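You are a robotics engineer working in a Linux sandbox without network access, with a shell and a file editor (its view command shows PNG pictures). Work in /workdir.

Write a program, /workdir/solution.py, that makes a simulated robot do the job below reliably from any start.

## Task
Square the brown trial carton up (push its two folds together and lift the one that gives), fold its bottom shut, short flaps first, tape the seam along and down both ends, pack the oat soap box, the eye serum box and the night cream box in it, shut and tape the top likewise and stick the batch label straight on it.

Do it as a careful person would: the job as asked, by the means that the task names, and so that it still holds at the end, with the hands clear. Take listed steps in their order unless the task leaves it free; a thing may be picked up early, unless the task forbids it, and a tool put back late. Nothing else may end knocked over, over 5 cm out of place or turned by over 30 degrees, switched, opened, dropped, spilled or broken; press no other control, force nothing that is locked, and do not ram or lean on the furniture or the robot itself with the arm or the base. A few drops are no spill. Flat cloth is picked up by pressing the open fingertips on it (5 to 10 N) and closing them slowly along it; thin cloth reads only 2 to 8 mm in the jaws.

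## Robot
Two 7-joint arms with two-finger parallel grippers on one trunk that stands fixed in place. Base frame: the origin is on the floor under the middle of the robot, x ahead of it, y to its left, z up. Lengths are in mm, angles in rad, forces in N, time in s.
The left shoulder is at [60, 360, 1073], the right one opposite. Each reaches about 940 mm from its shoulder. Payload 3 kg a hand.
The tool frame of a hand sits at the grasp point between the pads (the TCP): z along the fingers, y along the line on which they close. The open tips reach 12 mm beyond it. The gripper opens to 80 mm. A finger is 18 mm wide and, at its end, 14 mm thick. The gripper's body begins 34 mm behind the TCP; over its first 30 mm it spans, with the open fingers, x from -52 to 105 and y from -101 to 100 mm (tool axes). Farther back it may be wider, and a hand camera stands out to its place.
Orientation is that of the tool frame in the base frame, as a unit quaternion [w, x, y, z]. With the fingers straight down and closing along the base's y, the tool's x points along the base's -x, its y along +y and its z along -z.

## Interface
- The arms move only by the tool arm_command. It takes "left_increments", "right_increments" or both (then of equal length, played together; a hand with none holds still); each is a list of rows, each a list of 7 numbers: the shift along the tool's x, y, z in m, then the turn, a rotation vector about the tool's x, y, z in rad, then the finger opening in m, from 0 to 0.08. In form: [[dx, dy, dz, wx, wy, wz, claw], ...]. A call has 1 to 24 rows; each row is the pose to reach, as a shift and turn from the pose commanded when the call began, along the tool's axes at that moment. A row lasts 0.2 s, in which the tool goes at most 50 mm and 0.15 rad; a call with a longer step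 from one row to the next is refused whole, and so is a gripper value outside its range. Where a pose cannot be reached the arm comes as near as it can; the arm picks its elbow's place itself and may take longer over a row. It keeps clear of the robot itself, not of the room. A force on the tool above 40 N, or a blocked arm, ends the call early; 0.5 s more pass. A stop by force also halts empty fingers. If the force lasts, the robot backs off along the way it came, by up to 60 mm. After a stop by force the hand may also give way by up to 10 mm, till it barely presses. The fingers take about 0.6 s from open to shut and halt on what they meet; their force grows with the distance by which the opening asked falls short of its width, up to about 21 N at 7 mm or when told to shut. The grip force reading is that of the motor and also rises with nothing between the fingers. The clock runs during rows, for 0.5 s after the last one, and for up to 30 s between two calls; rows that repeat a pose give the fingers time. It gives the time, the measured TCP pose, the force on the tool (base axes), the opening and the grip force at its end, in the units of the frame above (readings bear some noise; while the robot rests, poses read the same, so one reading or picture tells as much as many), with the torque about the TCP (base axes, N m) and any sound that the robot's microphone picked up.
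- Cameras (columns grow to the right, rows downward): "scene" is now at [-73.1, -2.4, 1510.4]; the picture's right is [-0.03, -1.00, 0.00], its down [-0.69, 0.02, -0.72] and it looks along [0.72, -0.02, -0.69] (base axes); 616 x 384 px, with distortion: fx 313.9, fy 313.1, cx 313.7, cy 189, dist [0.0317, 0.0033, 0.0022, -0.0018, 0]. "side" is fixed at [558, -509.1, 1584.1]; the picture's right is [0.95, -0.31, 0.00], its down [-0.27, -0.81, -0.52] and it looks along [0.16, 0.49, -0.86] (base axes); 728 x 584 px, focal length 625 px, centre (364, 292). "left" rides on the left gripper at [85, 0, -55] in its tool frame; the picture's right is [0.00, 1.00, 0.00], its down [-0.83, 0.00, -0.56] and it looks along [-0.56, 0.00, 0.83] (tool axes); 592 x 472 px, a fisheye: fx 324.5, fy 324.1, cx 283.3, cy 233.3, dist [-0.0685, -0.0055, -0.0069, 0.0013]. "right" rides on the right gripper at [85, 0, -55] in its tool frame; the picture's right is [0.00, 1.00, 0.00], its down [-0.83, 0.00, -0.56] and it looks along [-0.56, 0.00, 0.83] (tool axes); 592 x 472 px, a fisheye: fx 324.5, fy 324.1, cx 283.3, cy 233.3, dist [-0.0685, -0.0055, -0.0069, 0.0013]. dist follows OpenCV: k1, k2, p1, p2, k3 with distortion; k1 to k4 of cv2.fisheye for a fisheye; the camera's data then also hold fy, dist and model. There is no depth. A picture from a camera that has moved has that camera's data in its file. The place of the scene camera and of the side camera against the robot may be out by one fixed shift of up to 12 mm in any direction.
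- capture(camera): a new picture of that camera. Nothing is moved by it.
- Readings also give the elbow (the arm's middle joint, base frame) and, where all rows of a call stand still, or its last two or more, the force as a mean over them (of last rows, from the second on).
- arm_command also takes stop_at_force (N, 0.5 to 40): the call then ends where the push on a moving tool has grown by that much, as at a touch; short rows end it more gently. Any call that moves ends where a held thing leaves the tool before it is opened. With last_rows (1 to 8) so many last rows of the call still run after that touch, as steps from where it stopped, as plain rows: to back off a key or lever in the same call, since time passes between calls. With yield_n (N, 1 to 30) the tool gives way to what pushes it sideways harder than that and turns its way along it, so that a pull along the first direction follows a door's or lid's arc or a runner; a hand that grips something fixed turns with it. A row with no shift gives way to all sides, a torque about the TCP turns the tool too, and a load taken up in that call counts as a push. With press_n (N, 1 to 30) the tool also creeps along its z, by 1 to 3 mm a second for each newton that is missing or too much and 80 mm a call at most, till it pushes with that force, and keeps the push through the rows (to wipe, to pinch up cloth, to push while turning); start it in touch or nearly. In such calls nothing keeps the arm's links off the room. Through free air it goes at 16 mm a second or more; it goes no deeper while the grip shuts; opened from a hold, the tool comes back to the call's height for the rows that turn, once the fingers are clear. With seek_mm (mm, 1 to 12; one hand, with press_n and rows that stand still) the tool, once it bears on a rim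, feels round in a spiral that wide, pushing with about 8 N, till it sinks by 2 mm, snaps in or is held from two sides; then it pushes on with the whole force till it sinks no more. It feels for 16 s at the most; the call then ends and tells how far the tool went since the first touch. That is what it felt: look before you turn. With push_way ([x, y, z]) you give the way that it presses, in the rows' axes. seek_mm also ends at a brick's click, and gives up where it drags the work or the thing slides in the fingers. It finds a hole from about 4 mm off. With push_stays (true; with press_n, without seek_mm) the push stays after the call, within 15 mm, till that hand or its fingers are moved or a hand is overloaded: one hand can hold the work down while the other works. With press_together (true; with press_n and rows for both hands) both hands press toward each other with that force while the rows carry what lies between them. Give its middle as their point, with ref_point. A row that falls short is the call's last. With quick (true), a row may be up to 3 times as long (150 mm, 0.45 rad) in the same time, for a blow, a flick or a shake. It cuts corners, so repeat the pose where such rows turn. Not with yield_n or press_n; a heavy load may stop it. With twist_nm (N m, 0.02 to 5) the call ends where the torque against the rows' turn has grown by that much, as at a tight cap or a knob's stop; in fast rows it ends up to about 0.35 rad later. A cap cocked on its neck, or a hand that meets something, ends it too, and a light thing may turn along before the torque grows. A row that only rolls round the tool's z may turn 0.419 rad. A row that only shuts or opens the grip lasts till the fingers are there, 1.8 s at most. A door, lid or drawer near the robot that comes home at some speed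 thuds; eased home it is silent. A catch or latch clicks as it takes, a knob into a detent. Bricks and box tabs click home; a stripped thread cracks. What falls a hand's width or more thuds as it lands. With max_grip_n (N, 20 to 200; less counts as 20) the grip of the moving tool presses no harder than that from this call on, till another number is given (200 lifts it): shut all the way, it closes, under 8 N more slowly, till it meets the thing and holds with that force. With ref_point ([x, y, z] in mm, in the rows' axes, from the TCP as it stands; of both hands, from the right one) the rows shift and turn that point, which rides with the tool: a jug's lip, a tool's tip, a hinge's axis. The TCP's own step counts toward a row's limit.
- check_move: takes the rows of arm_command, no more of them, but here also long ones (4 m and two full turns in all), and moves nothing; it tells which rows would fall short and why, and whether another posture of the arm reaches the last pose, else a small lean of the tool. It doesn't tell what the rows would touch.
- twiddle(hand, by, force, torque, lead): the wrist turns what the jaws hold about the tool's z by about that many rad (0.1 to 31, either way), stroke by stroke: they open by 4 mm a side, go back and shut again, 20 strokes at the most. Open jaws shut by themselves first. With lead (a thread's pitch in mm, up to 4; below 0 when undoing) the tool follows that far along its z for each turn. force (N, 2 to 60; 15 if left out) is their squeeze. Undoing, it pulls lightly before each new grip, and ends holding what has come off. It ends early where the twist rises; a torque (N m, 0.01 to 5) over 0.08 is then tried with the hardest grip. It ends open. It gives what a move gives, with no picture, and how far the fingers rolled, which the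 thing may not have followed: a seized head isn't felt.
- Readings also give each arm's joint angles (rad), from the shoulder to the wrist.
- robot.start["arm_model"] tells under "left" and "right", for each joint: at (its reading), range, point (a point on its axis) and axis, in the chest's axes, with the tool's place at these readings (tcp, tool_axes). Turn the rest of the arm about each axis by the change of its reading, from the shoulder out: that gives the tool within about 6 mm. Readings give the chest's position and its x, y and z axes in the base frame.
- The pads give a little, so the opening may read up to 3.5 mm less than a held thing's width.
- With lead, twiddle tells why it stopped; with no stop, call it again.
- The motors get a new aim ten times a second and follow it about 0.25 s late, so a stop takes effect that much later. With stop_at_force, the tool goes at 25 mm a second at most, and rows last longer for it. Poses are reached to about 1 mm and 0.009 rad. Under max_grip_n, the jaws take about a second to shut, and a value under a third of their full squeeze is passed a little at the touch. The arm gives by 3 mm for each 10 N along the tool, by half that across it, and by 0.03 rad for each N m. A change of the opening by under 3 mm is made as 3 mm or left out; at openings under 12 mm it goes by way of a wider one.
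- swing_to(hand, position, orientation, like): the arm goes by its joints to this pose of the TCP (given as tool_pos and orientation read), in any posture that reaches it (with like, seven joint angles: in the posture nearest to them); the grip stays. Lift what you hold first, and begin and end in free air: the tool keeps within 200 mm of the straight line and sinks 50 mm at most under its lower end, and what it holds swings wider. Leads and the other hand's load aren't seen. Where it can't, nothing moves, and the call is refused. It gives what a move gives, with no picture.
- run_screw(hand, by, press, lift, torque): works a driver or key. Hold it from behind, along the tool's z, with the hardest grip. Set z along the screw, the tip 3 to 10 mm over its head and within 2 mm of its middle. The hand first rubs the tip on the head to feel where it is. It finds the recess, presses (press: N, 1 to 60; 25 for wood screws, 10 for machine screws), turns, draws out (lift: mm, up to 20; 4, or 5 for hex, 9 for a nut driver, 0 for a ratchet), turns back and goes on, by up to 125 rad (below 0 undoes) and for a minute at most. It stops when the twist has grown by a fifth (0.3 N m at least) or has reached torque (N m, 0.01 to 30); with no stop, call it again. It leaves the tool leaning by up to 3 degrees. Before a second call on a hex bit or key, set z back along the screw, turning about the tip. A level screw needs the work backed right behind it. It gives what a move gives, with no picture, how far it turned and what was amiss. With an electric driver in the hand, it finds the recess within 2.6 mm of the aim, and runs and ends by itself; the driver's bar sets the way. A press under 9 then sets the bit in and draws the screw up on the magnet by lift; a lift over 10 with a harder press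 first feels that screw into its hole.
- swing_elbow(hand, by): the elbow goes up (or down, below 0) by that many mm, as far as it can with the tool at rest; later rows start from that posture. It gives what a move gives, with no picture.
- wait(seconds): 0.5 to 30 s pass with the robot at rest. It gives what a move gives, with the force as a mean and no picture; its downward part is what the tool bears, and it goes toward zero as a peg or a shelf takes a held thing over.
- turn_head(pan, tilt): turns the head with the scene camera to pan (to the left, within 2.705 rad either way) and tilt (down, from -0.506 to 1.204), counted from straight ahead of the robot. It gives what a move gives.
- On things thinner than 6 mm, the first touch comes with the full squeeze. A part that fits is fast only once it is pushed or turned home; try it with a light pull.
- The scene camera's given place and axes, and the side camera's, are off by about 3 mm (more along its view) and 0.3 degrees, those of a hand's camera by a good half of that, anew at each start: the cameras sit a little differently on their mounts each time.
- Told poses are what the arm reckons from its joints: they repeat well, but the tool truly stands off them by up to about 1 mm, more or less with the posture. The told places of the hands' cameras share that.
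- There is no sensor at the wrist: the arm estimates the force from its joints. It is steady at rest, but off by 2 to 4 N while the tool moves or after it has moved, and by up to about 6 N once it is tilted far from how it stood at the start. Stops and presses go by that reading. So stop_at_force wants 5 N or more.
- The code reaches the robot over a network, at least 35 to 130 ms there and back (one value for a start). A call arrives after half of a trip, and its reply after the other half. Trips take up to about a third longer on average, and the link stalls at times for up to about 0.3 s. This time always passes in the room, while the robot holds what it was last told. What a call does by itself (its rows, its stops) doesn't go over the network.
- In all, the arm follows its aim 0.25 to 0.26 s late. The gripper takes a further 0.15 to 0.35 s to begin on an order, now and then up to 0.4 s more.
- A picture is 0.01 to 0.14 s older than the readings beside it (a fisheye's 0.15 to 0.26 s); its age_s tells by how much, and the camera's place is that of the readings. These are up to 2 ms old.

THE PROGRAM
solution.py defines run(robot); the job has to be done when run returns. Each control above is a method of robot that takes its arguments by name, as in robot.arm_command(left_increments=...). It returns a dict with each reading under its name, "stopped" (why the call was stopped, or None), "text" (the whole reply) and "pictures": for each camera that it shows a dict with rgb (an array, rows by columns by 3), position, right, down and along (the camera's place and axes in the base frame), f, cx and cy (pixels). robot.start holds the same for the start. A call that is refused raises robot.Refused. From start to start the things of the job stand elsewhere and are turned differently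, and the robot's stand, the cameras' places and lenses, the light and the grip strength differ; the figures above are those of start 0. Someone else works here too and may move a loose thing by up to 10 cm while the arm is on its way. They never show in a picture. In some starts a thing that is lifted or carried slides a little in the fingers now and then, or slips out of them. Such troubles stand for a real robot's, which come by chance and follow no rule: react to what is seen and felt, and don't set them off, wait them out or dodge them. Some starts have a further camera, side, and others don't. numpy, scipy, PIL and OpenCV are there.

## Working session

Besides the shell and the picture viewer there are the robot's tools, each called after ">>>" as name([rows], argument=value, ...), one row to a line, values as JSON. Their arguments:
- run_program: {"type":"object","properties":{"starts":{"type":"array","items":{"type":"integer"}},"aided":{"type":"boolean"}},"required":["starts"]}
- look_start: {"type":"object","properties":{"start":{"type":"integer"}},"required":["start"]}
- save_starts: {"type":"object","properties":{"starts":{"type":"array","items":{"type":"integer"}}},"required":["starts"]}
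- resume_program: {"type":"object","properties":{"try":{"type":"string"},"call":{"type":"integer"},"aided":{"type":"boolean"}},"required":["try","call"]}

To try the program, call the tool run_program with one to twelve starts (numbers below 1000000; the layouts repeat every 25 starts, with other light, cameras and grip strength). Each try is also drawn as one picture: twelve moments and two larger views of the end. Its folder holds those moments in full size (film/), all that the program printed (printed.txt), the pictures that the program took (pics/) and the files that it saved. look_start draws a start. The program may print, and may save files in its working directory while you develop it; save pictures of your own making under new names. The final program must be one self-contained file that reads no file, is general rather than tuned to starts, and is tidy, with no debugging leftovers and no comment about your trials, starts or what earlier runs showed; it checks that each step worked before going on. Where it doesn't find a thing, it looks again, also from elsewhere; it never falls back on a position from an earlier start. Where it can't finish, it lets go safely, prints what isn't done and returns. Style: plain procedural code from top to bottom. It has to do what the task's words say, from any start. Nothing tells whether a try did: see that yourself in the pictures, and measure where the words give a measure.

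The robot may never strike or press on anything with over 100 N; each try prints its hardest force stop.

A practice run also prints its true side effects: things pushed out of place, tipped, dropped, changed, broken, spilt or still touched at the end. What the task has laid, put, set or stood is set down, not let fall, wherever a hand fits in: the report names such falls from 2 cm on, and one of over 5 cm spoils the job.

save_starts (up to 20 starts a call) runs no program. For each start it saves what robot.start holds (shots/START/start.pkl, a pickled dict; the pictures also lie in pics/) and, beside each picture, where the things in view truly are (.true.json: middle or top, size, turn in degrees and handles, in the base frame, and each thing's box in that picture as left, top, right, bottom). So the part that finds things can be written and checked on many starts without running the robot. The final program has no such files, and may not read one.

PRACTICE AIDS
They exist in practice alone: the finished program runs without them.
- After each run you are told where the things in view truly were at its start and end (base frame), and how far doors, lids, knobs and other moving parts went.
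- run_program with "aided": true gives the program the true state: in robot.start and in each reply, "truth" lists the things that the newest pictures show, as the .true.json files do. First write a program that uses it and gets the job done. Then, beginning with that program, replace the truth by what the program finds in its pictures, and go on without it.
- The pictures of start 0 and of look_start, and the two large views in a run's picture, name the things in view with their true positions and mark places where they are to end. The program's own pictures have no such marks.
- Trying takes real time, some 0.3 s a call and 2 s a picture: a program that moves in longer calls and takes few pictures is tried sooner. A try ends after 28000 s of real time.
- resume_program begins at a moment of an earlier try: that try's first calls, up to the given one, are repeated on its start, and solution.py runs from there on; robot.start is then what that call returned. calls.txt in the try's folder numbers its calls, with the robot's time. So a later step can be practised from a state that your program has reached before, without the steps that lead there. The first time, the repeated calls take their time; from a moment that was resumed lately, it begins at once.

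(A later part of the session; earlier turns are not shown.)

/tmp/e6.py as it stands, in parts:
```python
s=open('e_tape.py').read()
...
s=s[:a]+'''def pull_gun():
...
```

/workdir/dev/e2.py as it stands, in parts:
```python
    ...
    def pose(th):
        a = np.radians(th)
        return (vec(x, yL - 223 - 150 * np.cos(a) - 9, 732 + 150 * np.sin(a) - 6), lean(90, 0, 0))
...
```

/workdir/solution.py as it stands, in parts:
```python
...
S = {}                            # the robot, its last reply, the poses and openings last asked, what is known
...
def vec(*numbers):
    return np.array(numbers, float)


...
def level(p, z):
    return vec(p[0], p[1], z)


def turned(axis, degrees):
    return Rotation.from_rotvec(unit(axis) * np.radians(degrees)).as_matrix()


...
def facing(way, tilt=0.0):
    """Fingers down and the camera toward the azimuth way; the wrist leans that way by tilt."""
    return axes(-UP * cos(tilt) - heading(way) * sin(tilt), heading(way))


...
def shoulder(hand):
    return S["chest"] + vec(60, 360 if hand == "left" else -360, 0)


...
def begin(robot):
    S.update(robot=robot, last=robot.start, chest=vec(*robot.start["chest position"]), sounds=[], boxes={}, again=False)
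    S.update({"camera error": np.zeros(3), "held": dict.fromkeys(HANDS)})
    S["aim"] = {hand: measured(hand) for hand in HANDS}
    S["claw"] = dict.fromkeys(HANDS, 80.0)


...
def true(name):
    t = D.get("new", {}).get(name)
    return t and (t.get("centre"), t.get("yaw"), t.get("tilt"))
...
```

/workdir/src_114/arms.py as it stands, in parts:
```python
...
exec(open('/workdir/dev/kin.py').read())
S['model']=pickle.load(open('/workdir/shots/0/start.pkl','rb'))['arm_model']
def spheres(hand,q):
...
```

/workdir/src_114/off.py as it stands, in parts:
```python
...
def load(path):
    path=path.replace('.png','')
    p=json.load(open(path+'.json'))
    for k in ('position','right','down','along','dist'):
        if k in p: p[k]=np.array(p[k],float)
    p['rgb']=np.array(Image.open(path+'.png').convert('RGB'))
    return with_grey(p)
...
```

>>> resume_program(try="115_start432", call=242, aided=true)

```text
start 432: the program ran to its end; ended at 587 s after 42 calls; force stops 0; side effects: none; picture: runs/121_start432/film.png
truly, at the start (base frame, mm): brown trial carton middle [714.0, 209.0, 732.0], turned -89.0 degrees; oat soap box middle [626.0, -234.0, 745.0], turned -31.0 degrees; brown trial carton inside top [669.0, 208.0, 808.0], turned -89.0 degrees; eye serum box middle [840.0, -170.0, 747.0], turned -99.0 degrees; night cream box middle [629.0, -118.0, 750.0], turned -146.0 degrees; batch label middle [713.0, 453.0, 805.0], turned -94.0 degrees; brown trial carton left bottom flap middle [628.0, 242.0, 738.0], turned to 0.0 degrees (shut 90.0, open 0.0); brown trial carton front bottom flap middle [625.0, 207.0, 732.0], turned to 0.0 degrees (shut 90.0, open 0.0); brown trial carton right bottom flap middle [633.0, 22.0,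 734.0], turned to -0.0 degrees (shut 90.0, open 0.0); brown trial carton back bottom flap middle [628.0, 57.0, 741.0], turned to 0.0 degrees (shut 90.0, open 0.0); brown trial carton left wall middle [713.0, 244.0, 738.0], turned to 2.0 degrees (shut 90.0, open 0.0); label feeder middle [739.0, 451.0, 767.0], turned -94.0 degrees; brown trial carton back wall middle [717.0, 59.0, 741.0], turned to 178.0 degrees (shut 90.0, open 0.0); brown trial carton left top flap middle [798.0, 246.0, 738.0], turned to 0.0 degrees (shut 90.0, open 0.0); brown trial carton front top flap middle [802.0, 211.0, 732.0], turned to 0.0 degrees (shut 90.0, open 0.0); brown trial carton back top flap middle [806.0, 61.0, 741.0], turned to 0.0 degrees (shut 90.0, open 0.0)
truly, at the end (base frame, mm): brown trial carton middle [605.0, 117.0, 856.0], turned -141.0 degrees; oat soap box middle [611.0, -360.0, 745.0], turned 0.0 degrees; eye serum box middle [809.0, -360.0, 747.0], turned -180.0 degrees; night cream box middle [702.0, -359.0, 750.0], turned 180.0 degrees; batch label middle [713.0, 420.0, 805.0], turned -89.0 degrees; blue tape gun middle [762.0, 627.0, 759.0], turned 10.0 degrees; label feeder middle [739.0, 420.0, 767.0], turned -89.0 degrees
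truly, parts that move: brown trial carton left bottom flap turns from 90 (shut) to 0 (open) degrees: 0 at the start, 0 to 88.4 on the way, 88.4 at the end; brown trial carton front bottom flap turns from 90 (shut) to 0 (open) degrees: 0 at the start, 0 to 43.9 on the way, 43.9 at the end; brown trial carton right bottom flap turns from 90 (shut) to 0 (open) degrees: -0 at the start, -0 to 90.6 on the way, 90.6 at the end; brown trial carton back bottom flap turns from 90 (shut) to 0 (open) degrees: 0 at the start, 0 to 43.9 on the way, 43.9 at the end; brown trial carton left wall turns from 90 (shut) to 0 (open) degrees: 2 at the start, 2 to 87.9 on the way, 87.9 at the end; brown trial carton back wall turns from 90 (shut) to 0 (open) degrees: 178 at the start, 92.1 to 178 on the way, 92.1 at the end; brown trial carton left top flap turns from 90 (shut) to 0 (open) degrees: 0 at the start, 0 to 0 on the way, 0 at the end; brown trial carton front top flap turns from 90 (shut) to 0 (open) degrees: 0 at the start, 0 to 0.7 on the way, 0.7 at the end
  STATE returned ([762.0, 627.0, 759.0], 10.0, 0) ([739.0, 420.0, 767.0], -89.0, 0)
END @284 t=587.4 real=65
```

```bash
cd /workdir; cat runs/121_start432/log.txt; grep STATE runs/115_start432/log.txt; head -30 runs/115_start432/log.txt
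```

```text
   !! 244 ['left hand out of reach, approached as far as the arm can: row 3 (row 3: the arm is stretched; short by 14.0 mm and 0.0 rad)']
  STATE before ([804.0, 606.0, 776.0], 17.0, 90) ([739.0, 420.0, 767.0], -89.0, 0)
    edge [843.  616.8  16.8] 1 0.86
    edge [848.4 617.9  16. ] -1 0.64
> tip_gun_over @256 t=536
    [roll] @259 l [843.7 616.8 824. ] e[ 0.7 -0.   0. ] F[-1.8  0.4 -0.3] g49.9
    [leant] @261 l [723.3 641.9 821. ] e[-0.2 -0.4 -0.3] F[ 0.2 -0.3 -2.7] g49.9
    gun [645.  597.2  20.3] 0.95 False ([686.0, 629.0, 759.0], 20.0, 0)
  STATE righted ([686.0, 629.0, 759.0], 20.0, 0) ([739.0, 420.0, 767.0], -89.0, 0)
    gun [644.7 597.   20.4] 0.95 False ([686.0, 629.0, 759.0], 20.0, 0)
    [nip] @275 l [644.8 596.6 777.8] e[ 0.1 -0.4 -0.2] F[-0.8  1.8  0.2] g21.9
    gun [715.4 602.3  10.7] 0.93 False ([762.0, 627.0, 759.0], 10.0, 0)
  STATE returned ([762.0, 627.0, 759.0], 10.0, 0) ([739.0, 420.0, 767.0], -89.0, 0)
END @284 t=587.4 real=65
  STATE dropped 80 None ([739.0, 420.0, 767.0], -89.0, 0)
  STATE righted None ([739.0, 420.0, 767.0], -89.0, 0)
> take_gun @186 t=428
    white [699.4 453.9  -4.3] 0.96 ([713.0, 453.0, 805.0], -94.0, 0)
    white [706.5 454.6  -4.4] 0.95 ([713.0, 453.0, 805.0], -94.0, 0)
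    gun [706.2 591.2  10.6] 0.82 False None
    gun [717.5 594.9  10.5] 0.94 False ([764.0, 619.0, 759.0], 10.0, 0)
    [nip] @201 l [717.4 594.8 778.2] e[-0.1 -0.1  0.2] F[-0.1 -1.3 -1.6] g21.9
    gun [716.6 636.8  10.7] 0.94 False ([763.0, 661.0, 759.0], 10.0, 0)
    [deep] @210 l [716.8 637.  744.4] e[0.2 0.2 0.1] F[-0.7  0.1  0.4] g39.8
        gun in hand [-50.9  17.5  -7.9] [array([ 42. ,   0.5, -20.1])] droop 7.9
  roll None
  STATE dropped 80 None ([739.0, 420.0, 767.0], -89.0, 0)
    edge [842.3 609.8  14.1] 1 0.87
    edge [841.8 610.2  12.9] -1 0.83
    edge [842.9 616.6  16.6] 1 0.86
    edge [853.5 619.4  15.9] -1 0.62
   !! 229 ['left hand out of reach, approached as far as the arm can: row 7 (row 7: the arm is stretched; short by 21.0 mm and 0.0 rad)']
   !! 232 ['left hand out of reach, approached as far as the arm can: row 4 (row 4: the arm is stretched; short by 19.0 mm and 0.0 rad)']
  FAIL a move was stopped (out of reach)
  STATE righted None ([739.0, 420.0, 767.0], -89.0, 0)
    edge [843.3 616.6  16.7] 1 0.86
    edge [848.6 618.   16. ] -1 0.65
   !! 239 ['left hand out of reach, approached as far as the arm can: row 7 (row 7: the arm is stretched; short by 22.0 mm and 0.0 rad)']
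   !! 242 ['left hand out of reach, approached as far as the arm can: row 4 (row 4: the arm is stretched; short by 19.0 mm and 0.0 rad)']
DEV EXC 242     ~~~~~~^^^^^^^^^^^^^^^^^^^^^^^^^^^^^^^^^^^^^^^^^^^^^^^^^
  File "solution.py", line 286, in travel
    need(why is None, f"a move was stopped ({why})")
    ~~~~^^^^^^^^^^^^^^^^^^^^^^^^^^^^^^^^^^^^^^^^^^^^
  File "solution.py", line 172, in need
    raise RuntimeError(trouble)
RuntimeError: a move was stopped (out of reach)
```

View /workdir/runs/121_start432/film.png

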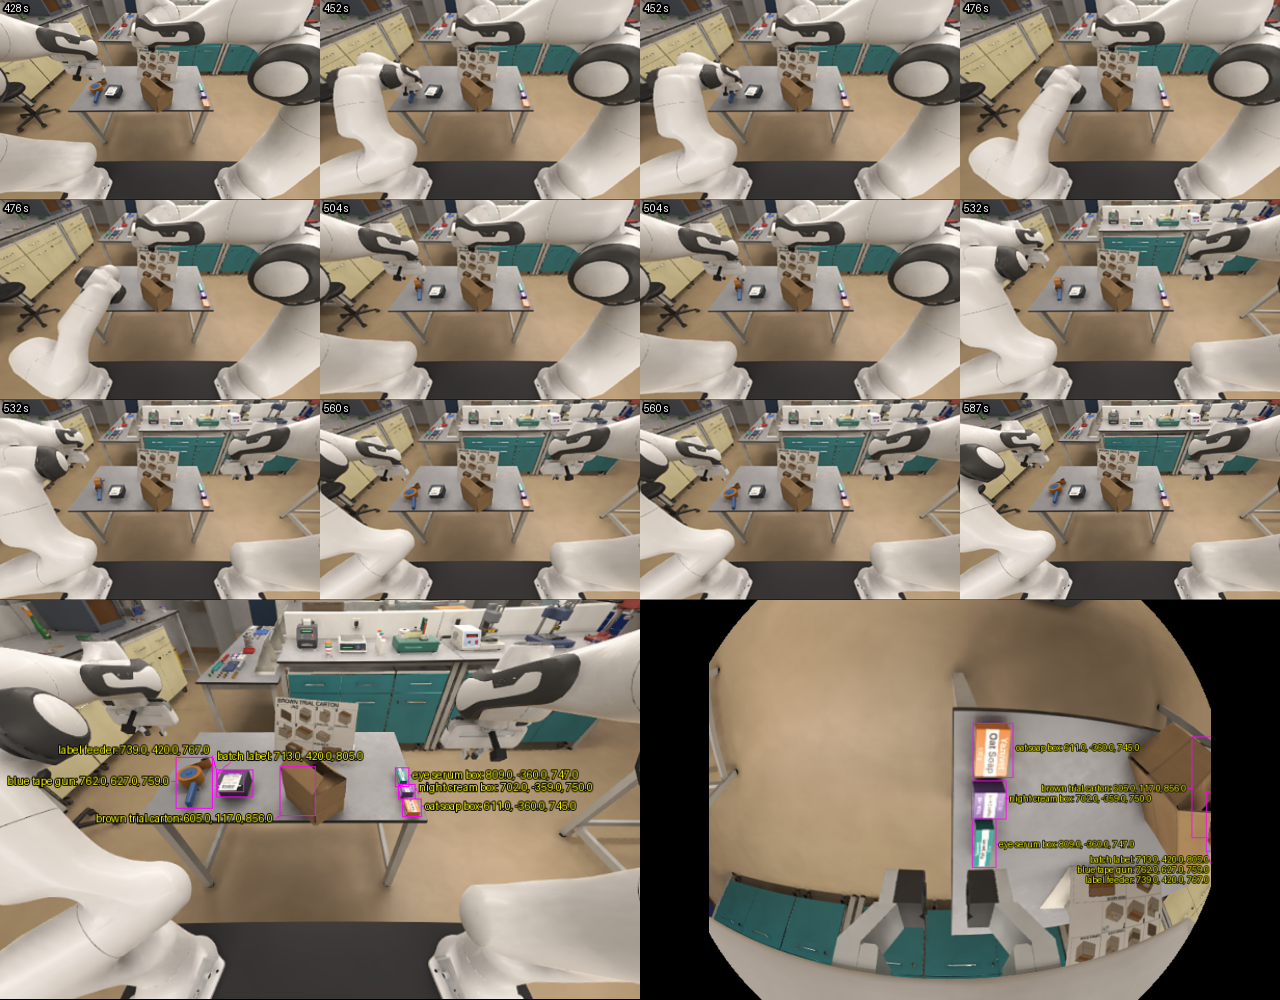

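```bash
cd /workdir/src; PEEK=0 ./mk.py dev "$(cat /tmp/t1.txt)" 117_start432 end; grep STATE ../runs/117_start432/log.txt
```

```text
resume 117_start432 call 397
  STATE dropped -80 ([733.0, 602.0, 779.0], 53.0, 90) ([739.0, 451.0, 767.0], -94.0, 0)
  STATE righted ([730.0, 610.0, 779.0], 19.0, 90) ([739.0, 451.0, 767.0], -94.0, 0)
```

>>> resume_program(try="117_start432", call=397, aided=true)

```text
start 432: the program ran to its end; ended at 918 s after 51 calls; force stops 0; side effects: none; picture: runs/122_start432/film.png
truly, at the start (base frame, mm): brown trial carton middle [714.0, 209.0, 732.0], turned -89.0 degrees; oat soap box middle [626.0, -234.0, 745.0], turned -31.0 degrees; brown trial carton inside top [669.0, 208.0, 808.0], turned -89.0 degrees; eye serum box middle [840.0, -170.0, 747.0], turned -99.0 degrees; night cream box middle [629.0, -118.0, 750.0], turned -146.0 degrees; batch label middle [713.0, 453.0, 805.0], turned -94.0 degrees; brown trial carton left bottom flap middle [628.0, 242.0, 738.0], turned to 0.0 degrees (shut 90.0, open 0.0); brown trial carton front bottom flap middle [625.0, 207.0, 732.0], turned to 0.0 degrees (shut 90.0, open 0.0); brown trial carton right bottom flap middle [633.0, 22.0, 734.0], turned to -0.0 degrees (shut 90.0, open 0.0); brown trial carton back bottom flap middle [628.0, 57.0, 741.0], turned to 0.0 degrees (shut 90.0, open 0.0); brown trial carton left wall middle [713.0, 244.0, 738.0], turned to 2.0 degrees (shut 90.0, open 0.0); label feeder middle [739.0, 451.0, 767.0], turned -94.0 degrees; brown trial carton back wall middle [717.0, 59.0, 741.0], turned to 178.0 degrees (shut 90.0, open 0.0); brown trial carton left top flap middle [798.0, 246.0, 738.0], turned to 0.0 degrees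 (shut 90.0, open 0.0); brown trial carton front top flap middle [802.0, 211.0, 732.0], turned to 0.0 degrees (shut 90.0, open 0.0); brown trial carton back top flap middle [806.0, 61.0, 741.0], turned to 0.0 degrees (shut 90.0, open 0.0)
truly, at the end (base frame, mm): brown trial carton middle [605.0, 117.0, 856.0], turned -141.0 degrees; oat soap box middle [611.0, -360.0, 745.0], turned 0.0 degrees; eye serum box middle [809.0, -360.0, 747.0], turned -180.0 degrees; night cream box middle [702.0, -359.0, 750.0], turned 180.0 degrees; batch label middle [713.0, 453.0, 805.0], turned -94.0 degrees; blue tape gun middle [762.0, 627.0, 759.0], turned 10.0 degrees; label feeder middle [739.0, 451.0, 767.0], turned -94.0 degrees
truly, parts that move: brown trial carton left bottom flap turns from 90 (shut) to 0 (open) degrees: 0 at the start, 0 to 88.4 on the way, 88.4 at the end; brown trial carton front bottom flap turns from 90 (shut) to 0 (open) degrees: 0 at the start, 0 to 43.9 on the way, 43.9 at the end; brown trial carton right bottom flap turns from 90 (shut) to 0 (open) degrees: -0 at the start, -0 to 90.6 on the way, 90.6 at the end; brown trial carton back bottom flap turns from 90 (shut) to 0 (open) degrees: 0 at the start, 0 to 43.9 on the way, 43.9 at the end; brown trial carton left wall turns from 90 (shut) to 0 (open) degrees: 2 at the start, 2 to 87.9 on the way, 87.9 at the end; brown trial carton back wall turns from 90 (shut) to 0 (open) degrees: 178 at the start, 92.1 to 178 on the way, 92.1 at the end; brown trial carton left top flap turns from 90 (shut) to 0 (open) degrees: 0 at the start, 0 to 0 on the way, 0 at the end; brown trial carton front top flap turns from 90 (shut) to 0 (open) degrees: 0 at the start, 0 to 0 on the way, 0 at the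 end
  STATE returned ([762.0, 627.0, 759.0], 10.0, 0) ([739.0, 451.0, 767.0], -94.0, 0)
END @448 t=918.3 real=65
```

```bash
cd /workdir; cat runs/122_start432/log.txt; cd src; for s in 441 442 443 444; do echo == $s; grep -v '^    white' ../runs/120_start$s/log.txt | grep -E 'STATE|END' | tail -3; done
```

```text
  STATE before ([741.0, 618.0, 779.0], 16.0, 90) ([739.0, 451.0, 767.0], -94.0, 0)
    edge [816.  636.6  16.8] 1 0.72
    edge [774.5 626.7  15.8] -1 0.87
    edge [835.4 642.5  17.3] 1 0.69
    edge [785.  655.1  23.4] 1 0.68
    edge [755.5 634.3  22. ] -1 0.62
    edge [807.3 637.3  16.5] 1 0.69
    edge [774.5 628.6  16.3] -1 0.88
> tip_gun_over @420 t=869
    [roll] @423 l [775.  628.5 824.2] e[ 0.5 -0.1  0.2] F[-0.1  0.  -1.1] g54.1
    [leant] @425 l [763.8 661.8 821.3] e[-0.3  0.4 -0. ] F[-1.3 -0.2 -5.9] g54.1
    gun [704.4 561.4  19.7] 0.95 False ([746.0, 593.0, 759.0], 19.0, 0)
  STATE righted ([746.0, 593.0, 759.0], 19.0, 0) ([739.0, 451.0, 767.0], -94.0, 0)
    gun [704.3 561.5  19.9] 0.95 False ([746.0, 593.0, 759.0], 19.0, 0)
    [nip] @439 l [704.8 561.  778. ] e[ 0.5 -0.5  0. ] F[ 0.  -1.8  2.9] g21.8
    gun [715.9 603.2  10.5] 0.93 False ([762.0, 627.0, 759.0], 10.0, 0)
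  STATE returned ([762.0, 627.0, 759.0], 10.0, 0) ([739.0, 451.0, 767.0], -94.0, 0)
END @448 t=918.3 real=65
== 441
  STATE righted ([686.0, 590.0, 759.0], 24.0, 0) ([701.0, 365.0, 767.0], -90.0, 0)
  STATE dropped 84 ([754.0, 467.0, 757.0], 16.0, 176) ([701.0, 365.0, 767.0], -90.0, 0)
END @337 t=522.1 real=378
== 442
  STATE dropped 99 ([769.0, 495.0, 759.0], -3.0, 0) ([711.0, 403.0, 767.0], -96.0, 0)
  STATE righted ([769.0, 495.0, 759.0], -3.0, 0) ([711.0, 403.0, 767.0], -96.0, 0)
END @232 t=336.9 real=261
== 443
  STATE dropped 80 ([736.0, 569.0, 759.0], 7.0, 0) ([701.0, 465.0, 767.0], -90.0, 0)
  STATE righted ([736.0, 569.0, 759.0], 7.0, 0) ([701.0, 465.0, 767.0], -90.0, 0)
END @182 t=273.5 real=213
== 444
  STATE righted ([759.0, 692.0, 759.0], 6.0, 0) ([705.0, 501.0, 767.0], -89.0, 0)
  STATE dropped 43 ([820.0, 594.0, 757.0], -79.0, 176) ([705.0, 501.0, 767.0], -89.0, 0)
END @192 t=281.1 real=206
```

```bash
cd /workdir/src; PEEK=0 ./mk.py dev "$(cat /tmp/t1.txt)" 120_start441 end
```

```text
resume 120_start441 call 337
```

>>> resume_program(try="120_start441", call=337, aided=true)

```text
start 441: the program ran to its end; ended at 675 s after 93 calls; force stops 2, the hardest at 40 N; side effects: none; picture: runs/123_start441/film.png
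truly, at the start (base frame, mm): brown trial carton middle [735.0, 155.0, 732.0], turned -90.0 degrees; oat soap box middle [608.0, -355.0, 745.0], turned 178.0 degrees; brown trial carton inside top [690.0, 155.0, 808.0], turned -90.0 degrees; eye serum box middle [777.0, -164.0, 747.0], turned -48.0 degrees; night cream box middle [655.0, -265.0, 750.0], turned -57.0 degrees; batch label middle [675.0, 365.0, 805.0], turned -90.0 degrees; label feeder middle [701.0, 365.0, 767.0], turned -90.0 degrees; brown trial carton left bottom flap middle [650.0, 190.0, 738.0], turned to 0.0 degrees (shut 90.0, open 0.0); brown trial carton front bottom flap middle [646.0, 155.0, 732.0], turned to 0.0 degrees (shut 90.0, open 0.0); brown trial carton left wall middle [735.0, 190.0, 738.0], turned to 2.0 degrees (shut 90.0, open 0.0); brown trial carton left top flap middle [820.0, 190.0, 738.0], turned to 0.0 degrees (shut 90.0, open 0.0); brown trial carton right bottom flap middle [650.0, -30.0, 734.0], turned to -0.0 degrees (shut 90.0, open 0.0); blue tape gun middle [764.0, 519.0, 759.0], turned 10.0 degrees; brown trial carton back bottom flap middle [646.0, 5.0, 741.0], turned to 0.0 degrees (shut 90.0, open 0.0); brown trial carton front top flap middle [824.0, 155.0, 732.0], turned to 0.0 degrees (shut 90.0, open 0.0); brown trial carton right wall middle [735.0, -30.0, 734.0], turned to 2.0 degrees (shut 90.0, open 0.0)
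truly, at the end (base frame, mm): oat soap box middle [608.0, -355.0, 745.0], turned 178.0 degrees; brown trial carton inside top [690.0, 155.0, 808.0], turned -90.0 degrees; eye serum box middle [777.0, -164.0, 747.0], turned -48.0 degrees; night cream box middle [655.0, -265.0, 750.0], turned -57.0 degrees; batch label middle [675.0, 365.0, 805.0], turned -90.0 degrees; blue tape gun middle [762.0, 525.0, 759.0], turned 11.0 degrees; label feeder middle [701.0, 365.0, 767.0], turned -90.0 degrees
truly, parts that move: brown trial carton left bottom flap turns from 90 (shut) to 0 (open) degrees: 0 at the start, 0 to 0 on the way, 0 at the end; brown trial carton front bottom flap turns from 90 (shut) to 0 (open) degrees: 0 at the start, 0 to 0 on the way, 0 at the end; brown trial carton left wall turns from 90 (shut) to 0 (open) degrees: 2 at the start, 2 to 2 on the way, 2 at the end; brown trial carton left top flap turns from 90 (shut) to 0 (open) degrees: 0 at the start, 0 to 0 on the way, 0 at the end; brown trial carton right bottom flap turns from 90 (shut) to 0 (open) degrees: -0 at the start, -0 to -0 on the way, -0 at the end; brown trial carton back bottom flap turns from 90 (shut) to 0 (open) degrees: 0 at the start, 0 to 0 on the way, 0 at the end; brown trial carton front top flap turns from 90 (shut) to 0 (open) degrees: 0 at the start, 0 to 0 on the way, 0 at the end; brown trial carton right wall turns from 90 (shut) to 0 (open) degrees: 2 at the start, 2 to 2 on the way, 2 at the end
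  STATE returned ([762.0, 525.0, 759.0], 11.0, 0) ([701.0, 365.0, 767.0], -90.0, 0)
END @430 t=674.4 real=132
```

```bash
cd /workdir; cat runs/123_start441/log.txt | cut -c1-200; cd src;  PEEK=0 ./mk.py dev "$(cat /tmp/t1.txt)" 120_start442 end
```

```text
  STATE before ([754.0, 467.0, 757.0], 16.0, 176) ([701.0, 365.0, 767.0], -90.0, 0)
    gun [699.5 468.1  15.7] 0.92 True ([754.0, 467.0, 757.0], 16.0, 176)
    [nip] @353 l [723.9 463.1 817.3] e[ 0.3 -0.4 -0. ] F[0.8 0.3 0.6] g0.0
> pull_gun @355 t=550
    [pulled] @359 l [764.2 527.1 802.4] e[ 0.4 -1.5  2.8] F[ 1.  -2.4  3.2] g0.0
    gun [690.4 506.6  16.5] 0.92 True ([745.0, 504.0, 757.0], 17.0, 176)
    [nip] @367 l [714.5 502.3 791.7] e[-0.1  0.  -0.3] F[ 1.2 -0.2  0.9] g58.1
    gun [634.4 547.4  24.3] 0.95 True ([688.0, 553.0, 757.0], 24.0, 176)
    [flip] @377 l [569.1 518.5 910.4] e[-0.6  0.4  0.4] F[ 0.8 -0.6 -3. ] g22.0
        gun in hand [-99.4 -17.   75.8] [array([-22.9,   0.1,  22.5])] droop 32.9
    [flip] @379 l [632.6 547.  974.7] e[-0.9  0.1 -0.3] F[ 0.6  0.1 -3.7] g22.0
        gun in hand [-68.3 -17.2 107.7] [array([-14.7,   0.1,  31.7])] droop 46.8
    [flip] @381 l [ 705.8  579.4 1001. ] e[-0.6 -0.5 -1. ] F[ 0.5  0.8 -2.8] g22.0
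        gun in hand [-43.1 -16.8 122. ] [array([-8. ,  0.3, 35. ])] droop 53.4
    [flip] @383 l [ 714.7  584.2 1059.2] e[-0.8  0.2 -0.8] F[ 1.6 -0.2 -5.6] g22.0
        gun in hand [-14.5 -16.7 132.2] [array([-0.1, -0.3, 39.2])] droop 57.1
    [flip] @385 l [ 715.2  584.5 1059.5] e[-0.3  0.5 -0.5] F[ 1.6 -0.7 -4. ] g22.0
        gun in hand [-13.3 -17.2 131.5] [array([ 0.6,  0.1, 39.5])] droop 56.5
    [flip] @387 l [ 715.1  584.  1059.2] e[-0.4  0.  -0.8] F[ 1.2  0.4 -4.4] g22.0
        gun in hand [-13.8 -17.  131.3] [array([ 0. ,  0.1, 39.2])] droop 56.6
    [flip] @389 l [ 788.8  617.1 1028.9] e[-0.1 -0.  -1. ] F[ 0.8  0.9 -4.2] g22.0
        gun in hand [-66.8 -17.9 123.3] [array([-18.3,  -0.5,  43.6])] droop 49.0
    [flip] @391 l [ 745.   597.8 1022. ] e[-0.2  0.4  4.4] F[0.3 1.8 5.7] g22.0
        gun in hand [-59.9 -16.1 127.3] [array([-16.2,   0.5,  44.6])] droop 50.8
    [flip] @393 l [703.6 579.3 999.6] e[-0.5  0.5  2. ] F[0.  0.7 2.2] g23.6
        gun in hand [-11.4  -3.9 139.8] [array([ 0.2,  4.3, 45.5])] droop 57.9
    [flip] @395 l [666.6 561.2 971.3] e[-0.4 -0.9  0.9] F[-0.8  0.2  2.5] g23.9
        gun in hand [ 34.3  -1.7 135.4] [array([15. ,  3.9, 42.5])] droop 57.0
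    [flip] @397 l [634.9 547.7 937. ] e[-0.1  0.1  0.2] F[-1.8 -0.2  2. ] g24.3
        gun in hand [ 74.2  -4.2 116.9] [array([26.3,  3. , 34.6])] droop 50.6
    [flip] @399 l [608.9 535.9 897.5] e[-0.1 -0.  -0.5] F[ 0.   0.7 -2. ] g23.2
        gun in hand [104.3  -9.3  88.6] [array([33.5,  2.2, 25.6])] droop 38.8
    [flip] @401 l [590.3 526.8 854.6] e[ 0.4 -0.5 -0.4] F[-1.6  0.2 -1.5] g22.4
        gun in hand [122.8 -13.8  56.5] [array([37.6,  1. , 16.6])] droop 24.8
    [flip] @403 l [578.1 521.9 808.9] e[-0.1 -0.1 -0.3] F[ 0.4 -0.2 -1.6] g22.0
        gun in hand [130.8 -16.7  27.3] [array([39.2,  0.1,  8.6])] droop 11.8
    [flip] @405 l [574.5 520.2 763.1] e[0.3 0.  1.1] F[-0.9 -0.4  4.4] g22.0
        gun in hand [134.  -17.9   4.1] [array([40.2, -0.2,  4.1])] droop 0.4
    gun [648.9 553.9  25.2] 0.97 False ([689.0, 592.0, 759.0], 25.0, 0)
  STATE righted ([689.0, 592.0, 759.0], 25.0, 0) ([701.0, 365.0, 767.0], -90.0, 0)
    gun [649.  553.9  25.1] 0.97 False ([689.0, 592.0, 759.0], 25.0, 0)
    [nip] @421 l [649.  553.5 777.4] e[-0.  -0.4 -0.6] F[ 0.6  0.5 -0.3] g22.0
    gun [714.3 498.4  11. ] 0.94 False ([762.0, 525.0, 759.0], 11.0, 0)
  STATE returned ([762.0, 525.0, 759.0], 11.0, 0) ([701.0, 365.0, 767.0], -90.0, 0)
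END @430 t=674.4 real=132
resume 120_start442 call 232
```

>>> resume_program(try="120_start442", call=232, aided=true)

```text
start 442: the program ran to its end; ended at 411 s after 45 calls; force stops 0; side effects: none; picture: runs/124_start442/film.png
truly, at the start (base frame, mm): brown trial carton middle [721.0, 196.0, 732.0], turned -95.0 degrees; oat soap box middle [672.0, -334.0, 745.0], turned -108.0 degrees; brown trial carton inside top [677.0, 201.0, 808.0], turned -95.0 degrees; eye serum box middle [762.0, -128.0, 747.0], turned 15.0 degrees; night cream box middle [761.0, -213.0, 750.0], turned 150.0 degrees; batch label middle [685.0, 405.0, 805.0], turned -96.0 degrees; brown trial carton left bottom flap middle [640.0, 239.0, 738.0], turned to 0.0 degrees (shut 90.0, open 0.0); brown trial carton front bottom flap middle [633.0, 205.0, 732.0], turned to 0.0 degrees (shut 90.0, open 0.0); brown trial carton right bottom flap middle [619.0, 20.0, 734.0], turned to -0.0 degrees (shut 90.0, open 0.0); label feeder middle [711.0, 403.0, 767.0], turned -96.0 degrees; brown trial carton back bottom flap middle [619.0, 56.0, 741.0], turned to 0.0 degrees (shut 90.0, open 0.0); brown trial carton left wall middle [725.0, 231.0, 738.0], turned to 2.0 degrees (shut 90.0, open 0.0); brown trial carton right wall middle [704.0, 12.0, 734.0], turned to 2.0 degrees (shut 90.0, open 0.0); brown trial carton back wall middle [707.0, 47.0, 741.0], turned to 178.0 degrees (shut 90.0, open 0.0); brown trial carton left top flap middle [809.0, 223.0, 738.0], turned to 0.0 degrees (shut 90.0, open 0.0); brown trial carton front top flap middle [810.0, 188.0, 732.0], turned to 0.0 degrees (shut 90.0, open 0.0)
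truly, at the end (base frame, mm): brown trial carton middle [721.0, 196.0, 732.0], turned -95.0 degrees; oat soap box middle [672.0, -334.0, 745.0], turned -108.0 degrees; brown trial carton inside top [677.0, 201.0, 808.0], turned -95.0 degrees; eye serum box middle [762.0, -128.0, 747.0], turned 15.0 degrees; night cream box middle [761.0, -213.0, 750.0], turned 150.0 degrees; batch label middle [685.0, 405.0, 805.0], turned -96.0 degrees; blue tape gun middle [762.0, 576.0, 759.0], turned 11.0 degrees; label feeder middle [711.0, 403.0, 767.0], turned -96.0 degrees
truly, parts that move: brown trial carton left bottom flap turns from 90 (shut) to 0 (open) degrees: 0 at the start, 0 to 0 on the way, 0 at the end; brown trial carton front bottom flap turns from 90 (shut) to 0 (open) degrees: 0 at the start, 0 to 0 on the way, 0 at the end; brown trial carton right bottom flap turns from 90 (shut) to 0 (open) degrees: -0 at the start, -0 to -0 on the way, -0 at the end; brown trial carton back bottom flap turns from 90 (shut) to 0 (open) degrees: 0 at the start, 0 to 0 on the way, 0 at the end; brown trial carton left wall turns from 90 (shut) to 0 (open) degrees: 2 at the start, 2 to 2 on the way, 2 at the end; brown trial carton right wall turns from 90 (shut) to 0 (open) degrees: 2 at the start, 2 to 2 on the way, 2 at the end; brown trial carton back wall turns from 90 (shut) to 0 (open) degrees: 178 at the start, 178 to 178 on the way, 178 at the end; brown trial carton left top flap turns from 90 (shut) to 0 (open) degrees: 0 at the start, 0 to 0 on the way, 0 at the end
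  STATE returned ([762.0, 576.0, 759.0], 11.0, 0) ([711.0, 403.0, 767.0], -96.0, 0)
END @277 t=410.8 real=54
```

```bash
cd /workdir; grep '!!' runs/120_start441/log.txt | cut -c1-200; echo; cat runs/124_start442/log.txt | cut -c1-200; cd src;  PEEK=0 ./mk.py dev "$(cat /tmp/t1.txt)" 120_start443 end
```

```text
   !! 262 stopped in row 14 (left hand): the force on the tool passed its limit at 40 N (the readings are from after the stop); the commanded pose is now the me
   !! 334 stopped in row 14 (left hand): the force on the tool passed its limit at 40 N (the readings are from after the stop); the commanded pose is now the me

  STATE before ([769.0, 495.0, 759.0], -3.0, 0) ([711.0, 403.0, 767.0], -96.0, 0)
    gun [718.8 480.2  -2.7] 0.94 False ([769.0, 495.0, 759.0], -3.0, 0)
  STATE righted ([769.0, 495.0, 759.0], -3.0, 0) ([711.0, 403.0, 767.0], -96.0, 0)
    gun [718.5 480.   -2.7] 0.94 False ([769.0, 495.0, 759.0], -3.0, 0)
    [nip] @254 l [718.5 480.  817. ] e[ 0. -0.  0.] F[-0.5 -1.   0.5] g0.0
> pull_gun @256 t=369
    [pulled] @260 l [765.2 514.1 799.6] e[ 1.4 -1.2  3.2] F[ 0.4 -4.6  1.5] g0.0
    gun [695.7 525.3 -10.5] 0.94 False ([748.0, 533.0, 759.0], -11.0, 0)
    [nip] @268 l [696.  525.2 777.6] e[ 0.3 -0.1 -0.4] F[ 0.3 -0.4  0.4] g21.8
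    gun [716.8 548.8  10.8] 0.94 False ([762.0, 576.0, 759.0], 11.0, 0)
  STATE returned ([762.0, 576.0, 759.0], 11.0, 0) ([711.0, 403.0, 767.0], -96.0, 0)
END @277 t=410.8 real=54
resume 120_start443 call 182
```

>>> resume_program(try="120_start443", call=182, aided=true)

```text
start 443: the program ran to its end; ended at 347 s after 45 calls; force stops 0; side effects: none; picture: runs/125_start443/film.png
truly, at the start (base frame, mm): brown trial carton middle [735.0, 255.0, 732.0], turned -90.0 degrees; oat soap box middle [668.0, -141.0, 745.0], turned 93.0 degrees; brown trial carton inside top [690.0, 255.0, 808.0], turned -90.0 degrees; eye serum box middle [698.0, -275.0, 747.0], turned -57.0 degrees; night cream box middle [583.0, -252.0, 750.0], turned 109.0 degrees; batch label middle [675.0, 465.0, 805.0], turned -90.0 degrees; brown trial carton right bottom flap middle [650.0, 70.0, 734.0], turned to -0.0 degrees (shut 90.0, open 0.0); brown trial carton left bottom flap middle [650.0, 290.0, 738.0], turned to 0.0 degrees (shut 90.0, open 0.0); brown trial carton back bottom flap middle [646.0, 105.0, 741.0], turned to 0.0 degrees (shut 90.0, open 0.0); brown trial carton front bottom flap middle [646.0, 255.0, 732.0], turned to 0.0 degrees (shut 90.0, open 0.0); brown trial carton left wall middle [735.0, 290.0, 738.0], turned to 2.0 degrees (shut 90.0, open 0.0); brown trial carton back wall middle [735.0, 105.0, 741.0], turned to 178.0 degrees (shut 90.0, open 0.0); label feeder middle [701.0, 465.0, 767.0], turned -90.0 degrees
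truly, at the end (base frame, mm): brown trial carton middle [735.0, 255.0, 732.0], turned -90.0 degrees; oat soap box middle [668.0, -141.0, 745.0], turned 93.0 degrees; brown trial carton inside top [690.0, 255.0, 808.0], turned -90.0 degrees; eye serum box middle [698.0, -275.0, 747.0], turned -57.0 degrees; night cream box middle [583.0, -252.0, 750.0], turned 109.0 degrees; batch label middle [675.0, 465.0, 805.0], turned -90.0 degrees; blue tape gun middle [761.0, 625.0, 759.0], turned 11.0 degrees; label feeder middle [701.0, 465.0, 767.0], turned -90.0 degrees
truly, parts that move: brown trial carton right bottom flap turns from 90 (shut) to 0 (open) degrees: -0 at the start, -0 to -0 on the way, -0 at the end; brown trial carton left bottom flap turns from 90 (shut) to 0 (open) degrees: 0 at the start, 0 to 0 on the way, 0 at the end; brown trial carton back bottom flap turns from 90 (shut) to 0 (open) degrees: 0 at the start, 0 to 0 on the way, 0 at the end; brown trial carton front bottom flap turns from 90 (shut) to 0 (open) degrees: 0 at the start, 0 to 0 on the way, 0 at the end; brown trial carton left wall turns from 90 (shut) to 0 (open) degrees: 2 at the start, 2 to 2 on the way, 2 at the end; brown trial carton back wall turns from 90 (shut) to 0 (open) degrees: 178 at the start, 178 to 178 on the way, 178 at the end; brown trial carton left top flap turns from 90 (shut) to 0 (open) degrees: 0 at the start, 0 to 0 on the way, 0 at the end; brown trial carton front top flap turns from 90 (shut) to 0 (open) degrees: 0 at the start, 0 to 0 on the way, 0 at the end
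  STATE returned ([761.0, 625.0, 759.0], 11.0, 0) ([701.0, 465.0, 767.0], -90.0, 0)
END @227 t=347.1 real=52
```

```bash
cd /workdir; cat runs/125_start443/log.txt | cut -c1-200; cd src;  PEEK=0 ./mk.py dev "$(cat /tmp/t1.txt)" 120_start444 end
```

```text
  STATE before ([736.0, 569.0, 759.0], 7.0, 0) ([701.0, 465.0, 767.0], -90.0, 0)
    gun [685.1 545.7   7.2] 0.94 False ([736.0, 569.0, 759.0], 7.0, 0)
  STATE righted ([736.0, 569.0, 759.0], 7.0, 0) ([701.0, 465.0, 767.0], -90.0, 0)
    gun [685.3 545.7   7.2] 0.93 False ([736.0, 569.0, 759.0], 7.0, 0)
    [nip] @204 l [685.5 546.  817.2] e[ 0.2  0.3 -0.1] F[-1.  -2.6  0.9] g0.0
> pull_gun @206 t=306
    [pulled] @210 l [759.6 594.  799.1] e[ 1. -0.  3.] F[ 0.6 -4.3  5.5] g0.0
    gun [685.2 595.9  -3.4] 0.95 False ([740.0, 610.0, 759.0], -4.0, 0)
    [nip] @218 l [685.3 595.9 777.9] e[ 0.1 -0.  -0.1] F[-2.6 -1.7  3.1] g21.9
    gun [711.9 598.7  11.1] 0.95 False ([761.0, 625.0, 759.0], 11.0, 0)
  STATE returned ([761.0, 625.0, 759.0], 11.0, 0) ([701.0, 465.0, 767.0], -90.0, 0)
END @227 t=347.1 real=52
resume 120_start444 call 192
```

>>> resume_program(try="120_start444", call=192, aided=true)

```text
start 444: the program ran to its end; ended at 429 s after 89 calls; force stops 0; side effects: tc gun was dropped, not set down; picture: runs/126_start444/film.png
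truly, at the start (base frame, mm): brown trial carton middle [727.0, 301.0, 732.0], turned -80.0 degrees; oat soap box middle [643.0, -246.0, 745.0], turned -155.0 degrees; brown trial carton inside top [683.0, 293.0, 808.0], turned -80.0 degrees; eye serum box middle [791.0, -21.0, 747.0], turned -38.0 degrees; night cream box middle [616.0, -84.0, 750.0], turned -18.0 degrees; batch label middle [679.0, 500.0, 805.0], turned -89.0 degrees; brown trial carton left bottom flap middle [637.0, 320.0, 738.0], turned to 0.0 degrees (shut 90.0, open 0.0); brown trial carton front bottom flap middle [639.0, 285.0, 732.0], turned to 0.0 degrees (shut 90.0, open 0.0); brown trial carton left wall middle [720.0, 335.0, 738.0], turned to 2.0 degrees (shut 90.0, open 0.0); label feeder middle [705.0, 501.0, 767.0], turned -89.0 degrees; brown trial carton back bottom flap middle [666.0, 137.0, 741.0], turned to 0.0 degrees (shut 90.0, open 0.0); brown trial carton right bottom flap middle [677.0, 104.0, 734.0], turned to -0.0 degrees (shut 90.0, open 0.0); brown trial carton back wall middle [754.0, 153.0, 741.0], turned to 178.0 degrees (shut 90.0, open 0.0); brown trial carton left top flap middle [804.0, 351.0, 738.0], turned to 0.0 degrees (shut 90.0, open 0.0)
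truly, at the end (base frame, mm): brown trial carton middle [727.0, 301.0, 732.0], turned -80.0 degrees; oat soap box middle [643.0, -246.0, 745.0], turned -155.0 degrees; brown trial carton inside top [683.0, 293.0, 808.0], turned -80.0 degrees; eye serum box middle [791.0, -21.0, 747.0], turned -38.0 degrees; night cream box middle [616.0, -84.0, 750.0], turned -18.0 degrees; batch label middle [679.0, 500.0, 805.0], turned -89.0 degrees; blue tape gun middle [762.0, 675.0, 759.0], turned 11.0 degrees; label feeder middle [705.0, 501.0, 767.0], turned -89.0 degrees
truly, parts that move: brown trial carton left bottom flap turns from 90 (shut) to 0 (open) degrees: 0 at the start, 0 to 0 on the way, 0 at the end; brown trial carton front bottom flap turns from 90 (shut) to 0 (open) degrees: 0 at the start, 0 to 0 on the way, 0 at the end; brown trial carton left wall turns from 90 (shut) to 0 (open) degrees: 2 at the start, 2 to 2 on the way, 2 at the end; brown trial carton back bottom flap turns from 90 (shut) to 0 (open) degrees: 0 at the start, 0 to 0 on the way, 0 at the end; brown trial carton right bottom flap turns from 90 (shut) to 0 (open) degrees: -0 at the start, -0 to -0 on the way, -0 at the end; brown trial carton back wall turns from 90 (shut) to 0 (open) degrees: 178 at the start, 178 to 178 on the way, 178 at the end; brown trial carton left top flap turns from 90 (shut) to 0 (open) degrees: 0 at the start, 0 to 0 on the way, 0 at the end; brown trial carton front top flap turns from 90 (shut) to 0 (open) degrees: 0 at the start, 0 to 0 on the way, 0 at the end
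  STATE returned ([762.0, 675.0, 759.0], 11.0, 0) ([705.0, 501.0, 767.0], -89.0, 0)
END @281 t=429.3 real=137
```

```bash
cd /workdir; cat runs/126_start444/log.txt | grep -v 'gun in hand' | cut -c1-200
```

```text
   !! 194 ['left hand out of reach, approached as far as the arm can: row 6 (row 6: the arm is stretched; short by 7.0 mm and 0.0 rad)']
  STATE before ([820.0, 594.0, 757.0], -79.0, 176) ([705.0, 501.0, 767.0], -89.0, 0)
    gun [832.2 647.7 -78.3] 0.95 True ([820.0, 594.0, 757.0], -79.0, 176)
> pull_gun @205 t=300
    [pulled] @209 l [804.2 607.3 802.6] e[ 1.9 -0.4  3.9] F[ 6.5 -2.7  6.1] g0.0
    gun [781.2 668.3 -50.9] 0.91 True ([797.0, 617.0, 757.0], -51.0, 176)
    [nip] @217 l [786.4 644.2 792.6] e[-0.2 -0.1  0.6] F[-1.  -1.8  1.1] g58.0
    gun [644.7 683.5  20.6] 0.94 True ([695.0, 686.0, 757.0], 21.0, 176)
    [flip] @228 l [578.3 658.7 910.8] e[0.1 0.2 0.8] F[ 0.  -1.7 -1.9] g22.0
    [flip] @230 l [643.9 682.6 975.4] e[ 0.1 -0.5  0.4] F[-0.9 -1.1 -3. ] g22.0
    [flip] @232 l [ 717.8  711.4 1002.4] e[-0.9  0.2  0.4] F[-0.7 -2.1 -3.6] g22.0
    [flip] @234 l [ 727.6  714.1 1060.1] e[-0.5 -0.6  0.1] F[-0.5 -0.9 -4.6] g22.0
    [flip] @236 l [ 728.8  715.2 1060.4] e[0.7 0.5 0.4] F[ 0.2 -1.9 -3.8] g22.0
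    [flip] @238 l [ 728.5  714.8 1060.5] e[0.4 0.1 0.5] F[ 0.1 -1.  -4.6] g22.0
    [flip] @240 l [ 803.5  743.1 1030.3] e[0.1 0.1 0.4] F[ 0.2 -2.  -3.7] g22.0
    [flip] @242 l [ 758.2  726.  1017.8] e[-0.3 -0.1  0.2] F[ 1.6 -2.5 -3.7] g22.0
    [flip] @244 l [ 715.9  710.8 1004.1] e[-0.4  0.5  6.5] F[1.8 0.1 6.4] g22.0
    [flip] @246 l [677.3 696.5 974.3] e[-0.9  0.5  3.9] F[-0.2 -1.6  4.7] g22.0
    [flip] @248 l [645.6 683.7 939. ] e[ 0.2 -0.   2.2] F[ 0.3 -1.6  1.7] g22.0
    [flip] @250 l [618.7 673.9 899.6] e[0.  0.2 1.6] F[ 0.6 -1.6  0.5] g22.0
    [flip] @252 l [598.6 666.1 856.2] e[-0.4 -0.2  1.2] F[ 0.1 -2.  -1.7] g22.0
    [flip] @254 l [586.9 661.7 810.1] e[-0.1 -0.1  0.9] F[-0.4 -1.  -0.5] g22.0
    [flip] @256 l [583.3 660.7 763.2] e[0.4 0.4 1.2] F[ 0.8  0.5 -1.1] g22.0
    gun [657.8 686.9  21.4] 0.96 False ([697.0, 721.0, 759.0], 21.0, 0)
  STATE righted ([697.0, 721.0, 759.0], 21.0, 0) ([705.0, 501.0, 767.0], -89.0, 0)
    gun [658.  687.1  21.4] 0.96 False ([697.0, 721.0, 759.0], 21.0, 0)
    [nip] @272 l [658.  687.5 778.7] e[-0.   0.4  0.7] F[ 1.6 -2.1  1.9] g21.6
    gun [718.4 649.6  11.2] 0.95 False ([762.0, 675.0, 759.0], 11.0, 0)
  STATE returned ([762.0, 675.0, 759.0], 11.0, 0) ([705.0, 501.0, 767.0], -89.0, 0)
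END @281 t=429.3 real=137
```

```bash
cd /workdir/src; ls ../runs/120_start444; grep -n -i -E 'thud|drop' ../runs/120_start444/log.txt ../runs/126_start444/log.txt | cut -c1-170
./mk.py final; python3 - <<'EOF'
import sys, glob, json, pickle, numpy as np
sys.path.insert(0, '/workdir')
import solution as s
seen = {}
for f in sorted(glob.glob('/workdir/shots/*/start.pkl')):
    n = int(f.split('/')[-2])
    st = pickle.load(open(f, 'rb'))
    s.S['chest'] = s.vec(*st['chest position'])
    for j in glob.glob(f.replace('start.pkl', '**/*.true.json'), recursive=True):
        T = json.load(open(j)); T = T['things'] if isinstance(T, dict) else T
        for t in T:
            if t['name'] == 'blue tape gun':
                c = s.vec(*t['centre']); yaw = t['yaw']
                p = s.level(c, 730) + s.turned(s.UP, yaw) @ s.vec(-50.5, -16.5, 0)
                def margin(pose):
                    back = s.shoulder('left') - (pose[0] - 207 * pose[1][:, 2]); along = back @ pose[1][:, 2]
                    return 703 - np.hypot(along, np.sqrt(back @ back - along ** 2) - 88)
                seen[n] = (n % 25, c[:2], round(margin((p + 48 * s.UP, s.facing(yaw + 180))), 1))
for n, v in sorted(seen.items(), key=lambda kv: kv[1][2])[:14]: print(n, v)
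print(len(seen), len({v[0] for v in seen.values()}))
EOF
```

```text
calls.txt
film
film.png
joints.txt
log.txt
pics
printed.txt
solution.py
state.pkl
../runs/120_start444/log.txt:11:   ** 37 heard: thud
../runs/120_start444/log.txt:12:  STATE dropped 46 ([736.0, 678.0, 759.0], 4.0, 0) ([705.0, 501.0, 767.0], -89.0, 0)
../runs/120_start444/log.txt:25:   ** 87 heard: thud
../runs/120_start444/log.txt:26:  STATE dropped 15 ([763.0, 689.0, 759.0], 10.0, 0) ([705.0, 501.0, 767.0], -89.0, 0)
../runs/120_start444/log.txt:37:   ** 128 heard: thud
../runs/120_start444/log.txt:38:  STATE dropped 18 ([759.0, 692.0, 759.0], 6.0, 0) ([705.0, 501.0, 767.0], -89.0, 0)
../runs/120_start444/log.txt:51:   ** 178 heard: thud
../runs/120_start444/log.txt:52:  STATE dropped 43 ([820.0, 594.0, 757.0], -79.0, 176) ([705.0, 501.0, 767.0], -89.0, 0)
622 (22, array([814., 519.]), np.float64(65.4))
19 (19, array([764., 669.]), np.float64(69.0))
11 (11, array([764., 669.]), np.float64(69.1))
614 (14, array([814., 469.]), np.float64(72.7))
9 (9, array([814., 469.]), np.float64(72.7))
659 (9, array([814., 469.]), np.float64(72.8))
618 (18, array([764., 619.]), np.float64(87.1))
10 (10, array([764., 619.]), np.float64(87.2))
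607 (7, array([764., 619.]), np.float64(87.3))
612 (12, array([764., 619.]), np.float64(87.3))
649 (24, array([764., 569.]), np.float64(102.1))
23 (23, array([764., 519.]), np.float64(113.7))
633 (8, array([764., 519.]), np.float64(113.7))
666 (16, array([764., 519.]), np.float64(113.7))
28 18
```

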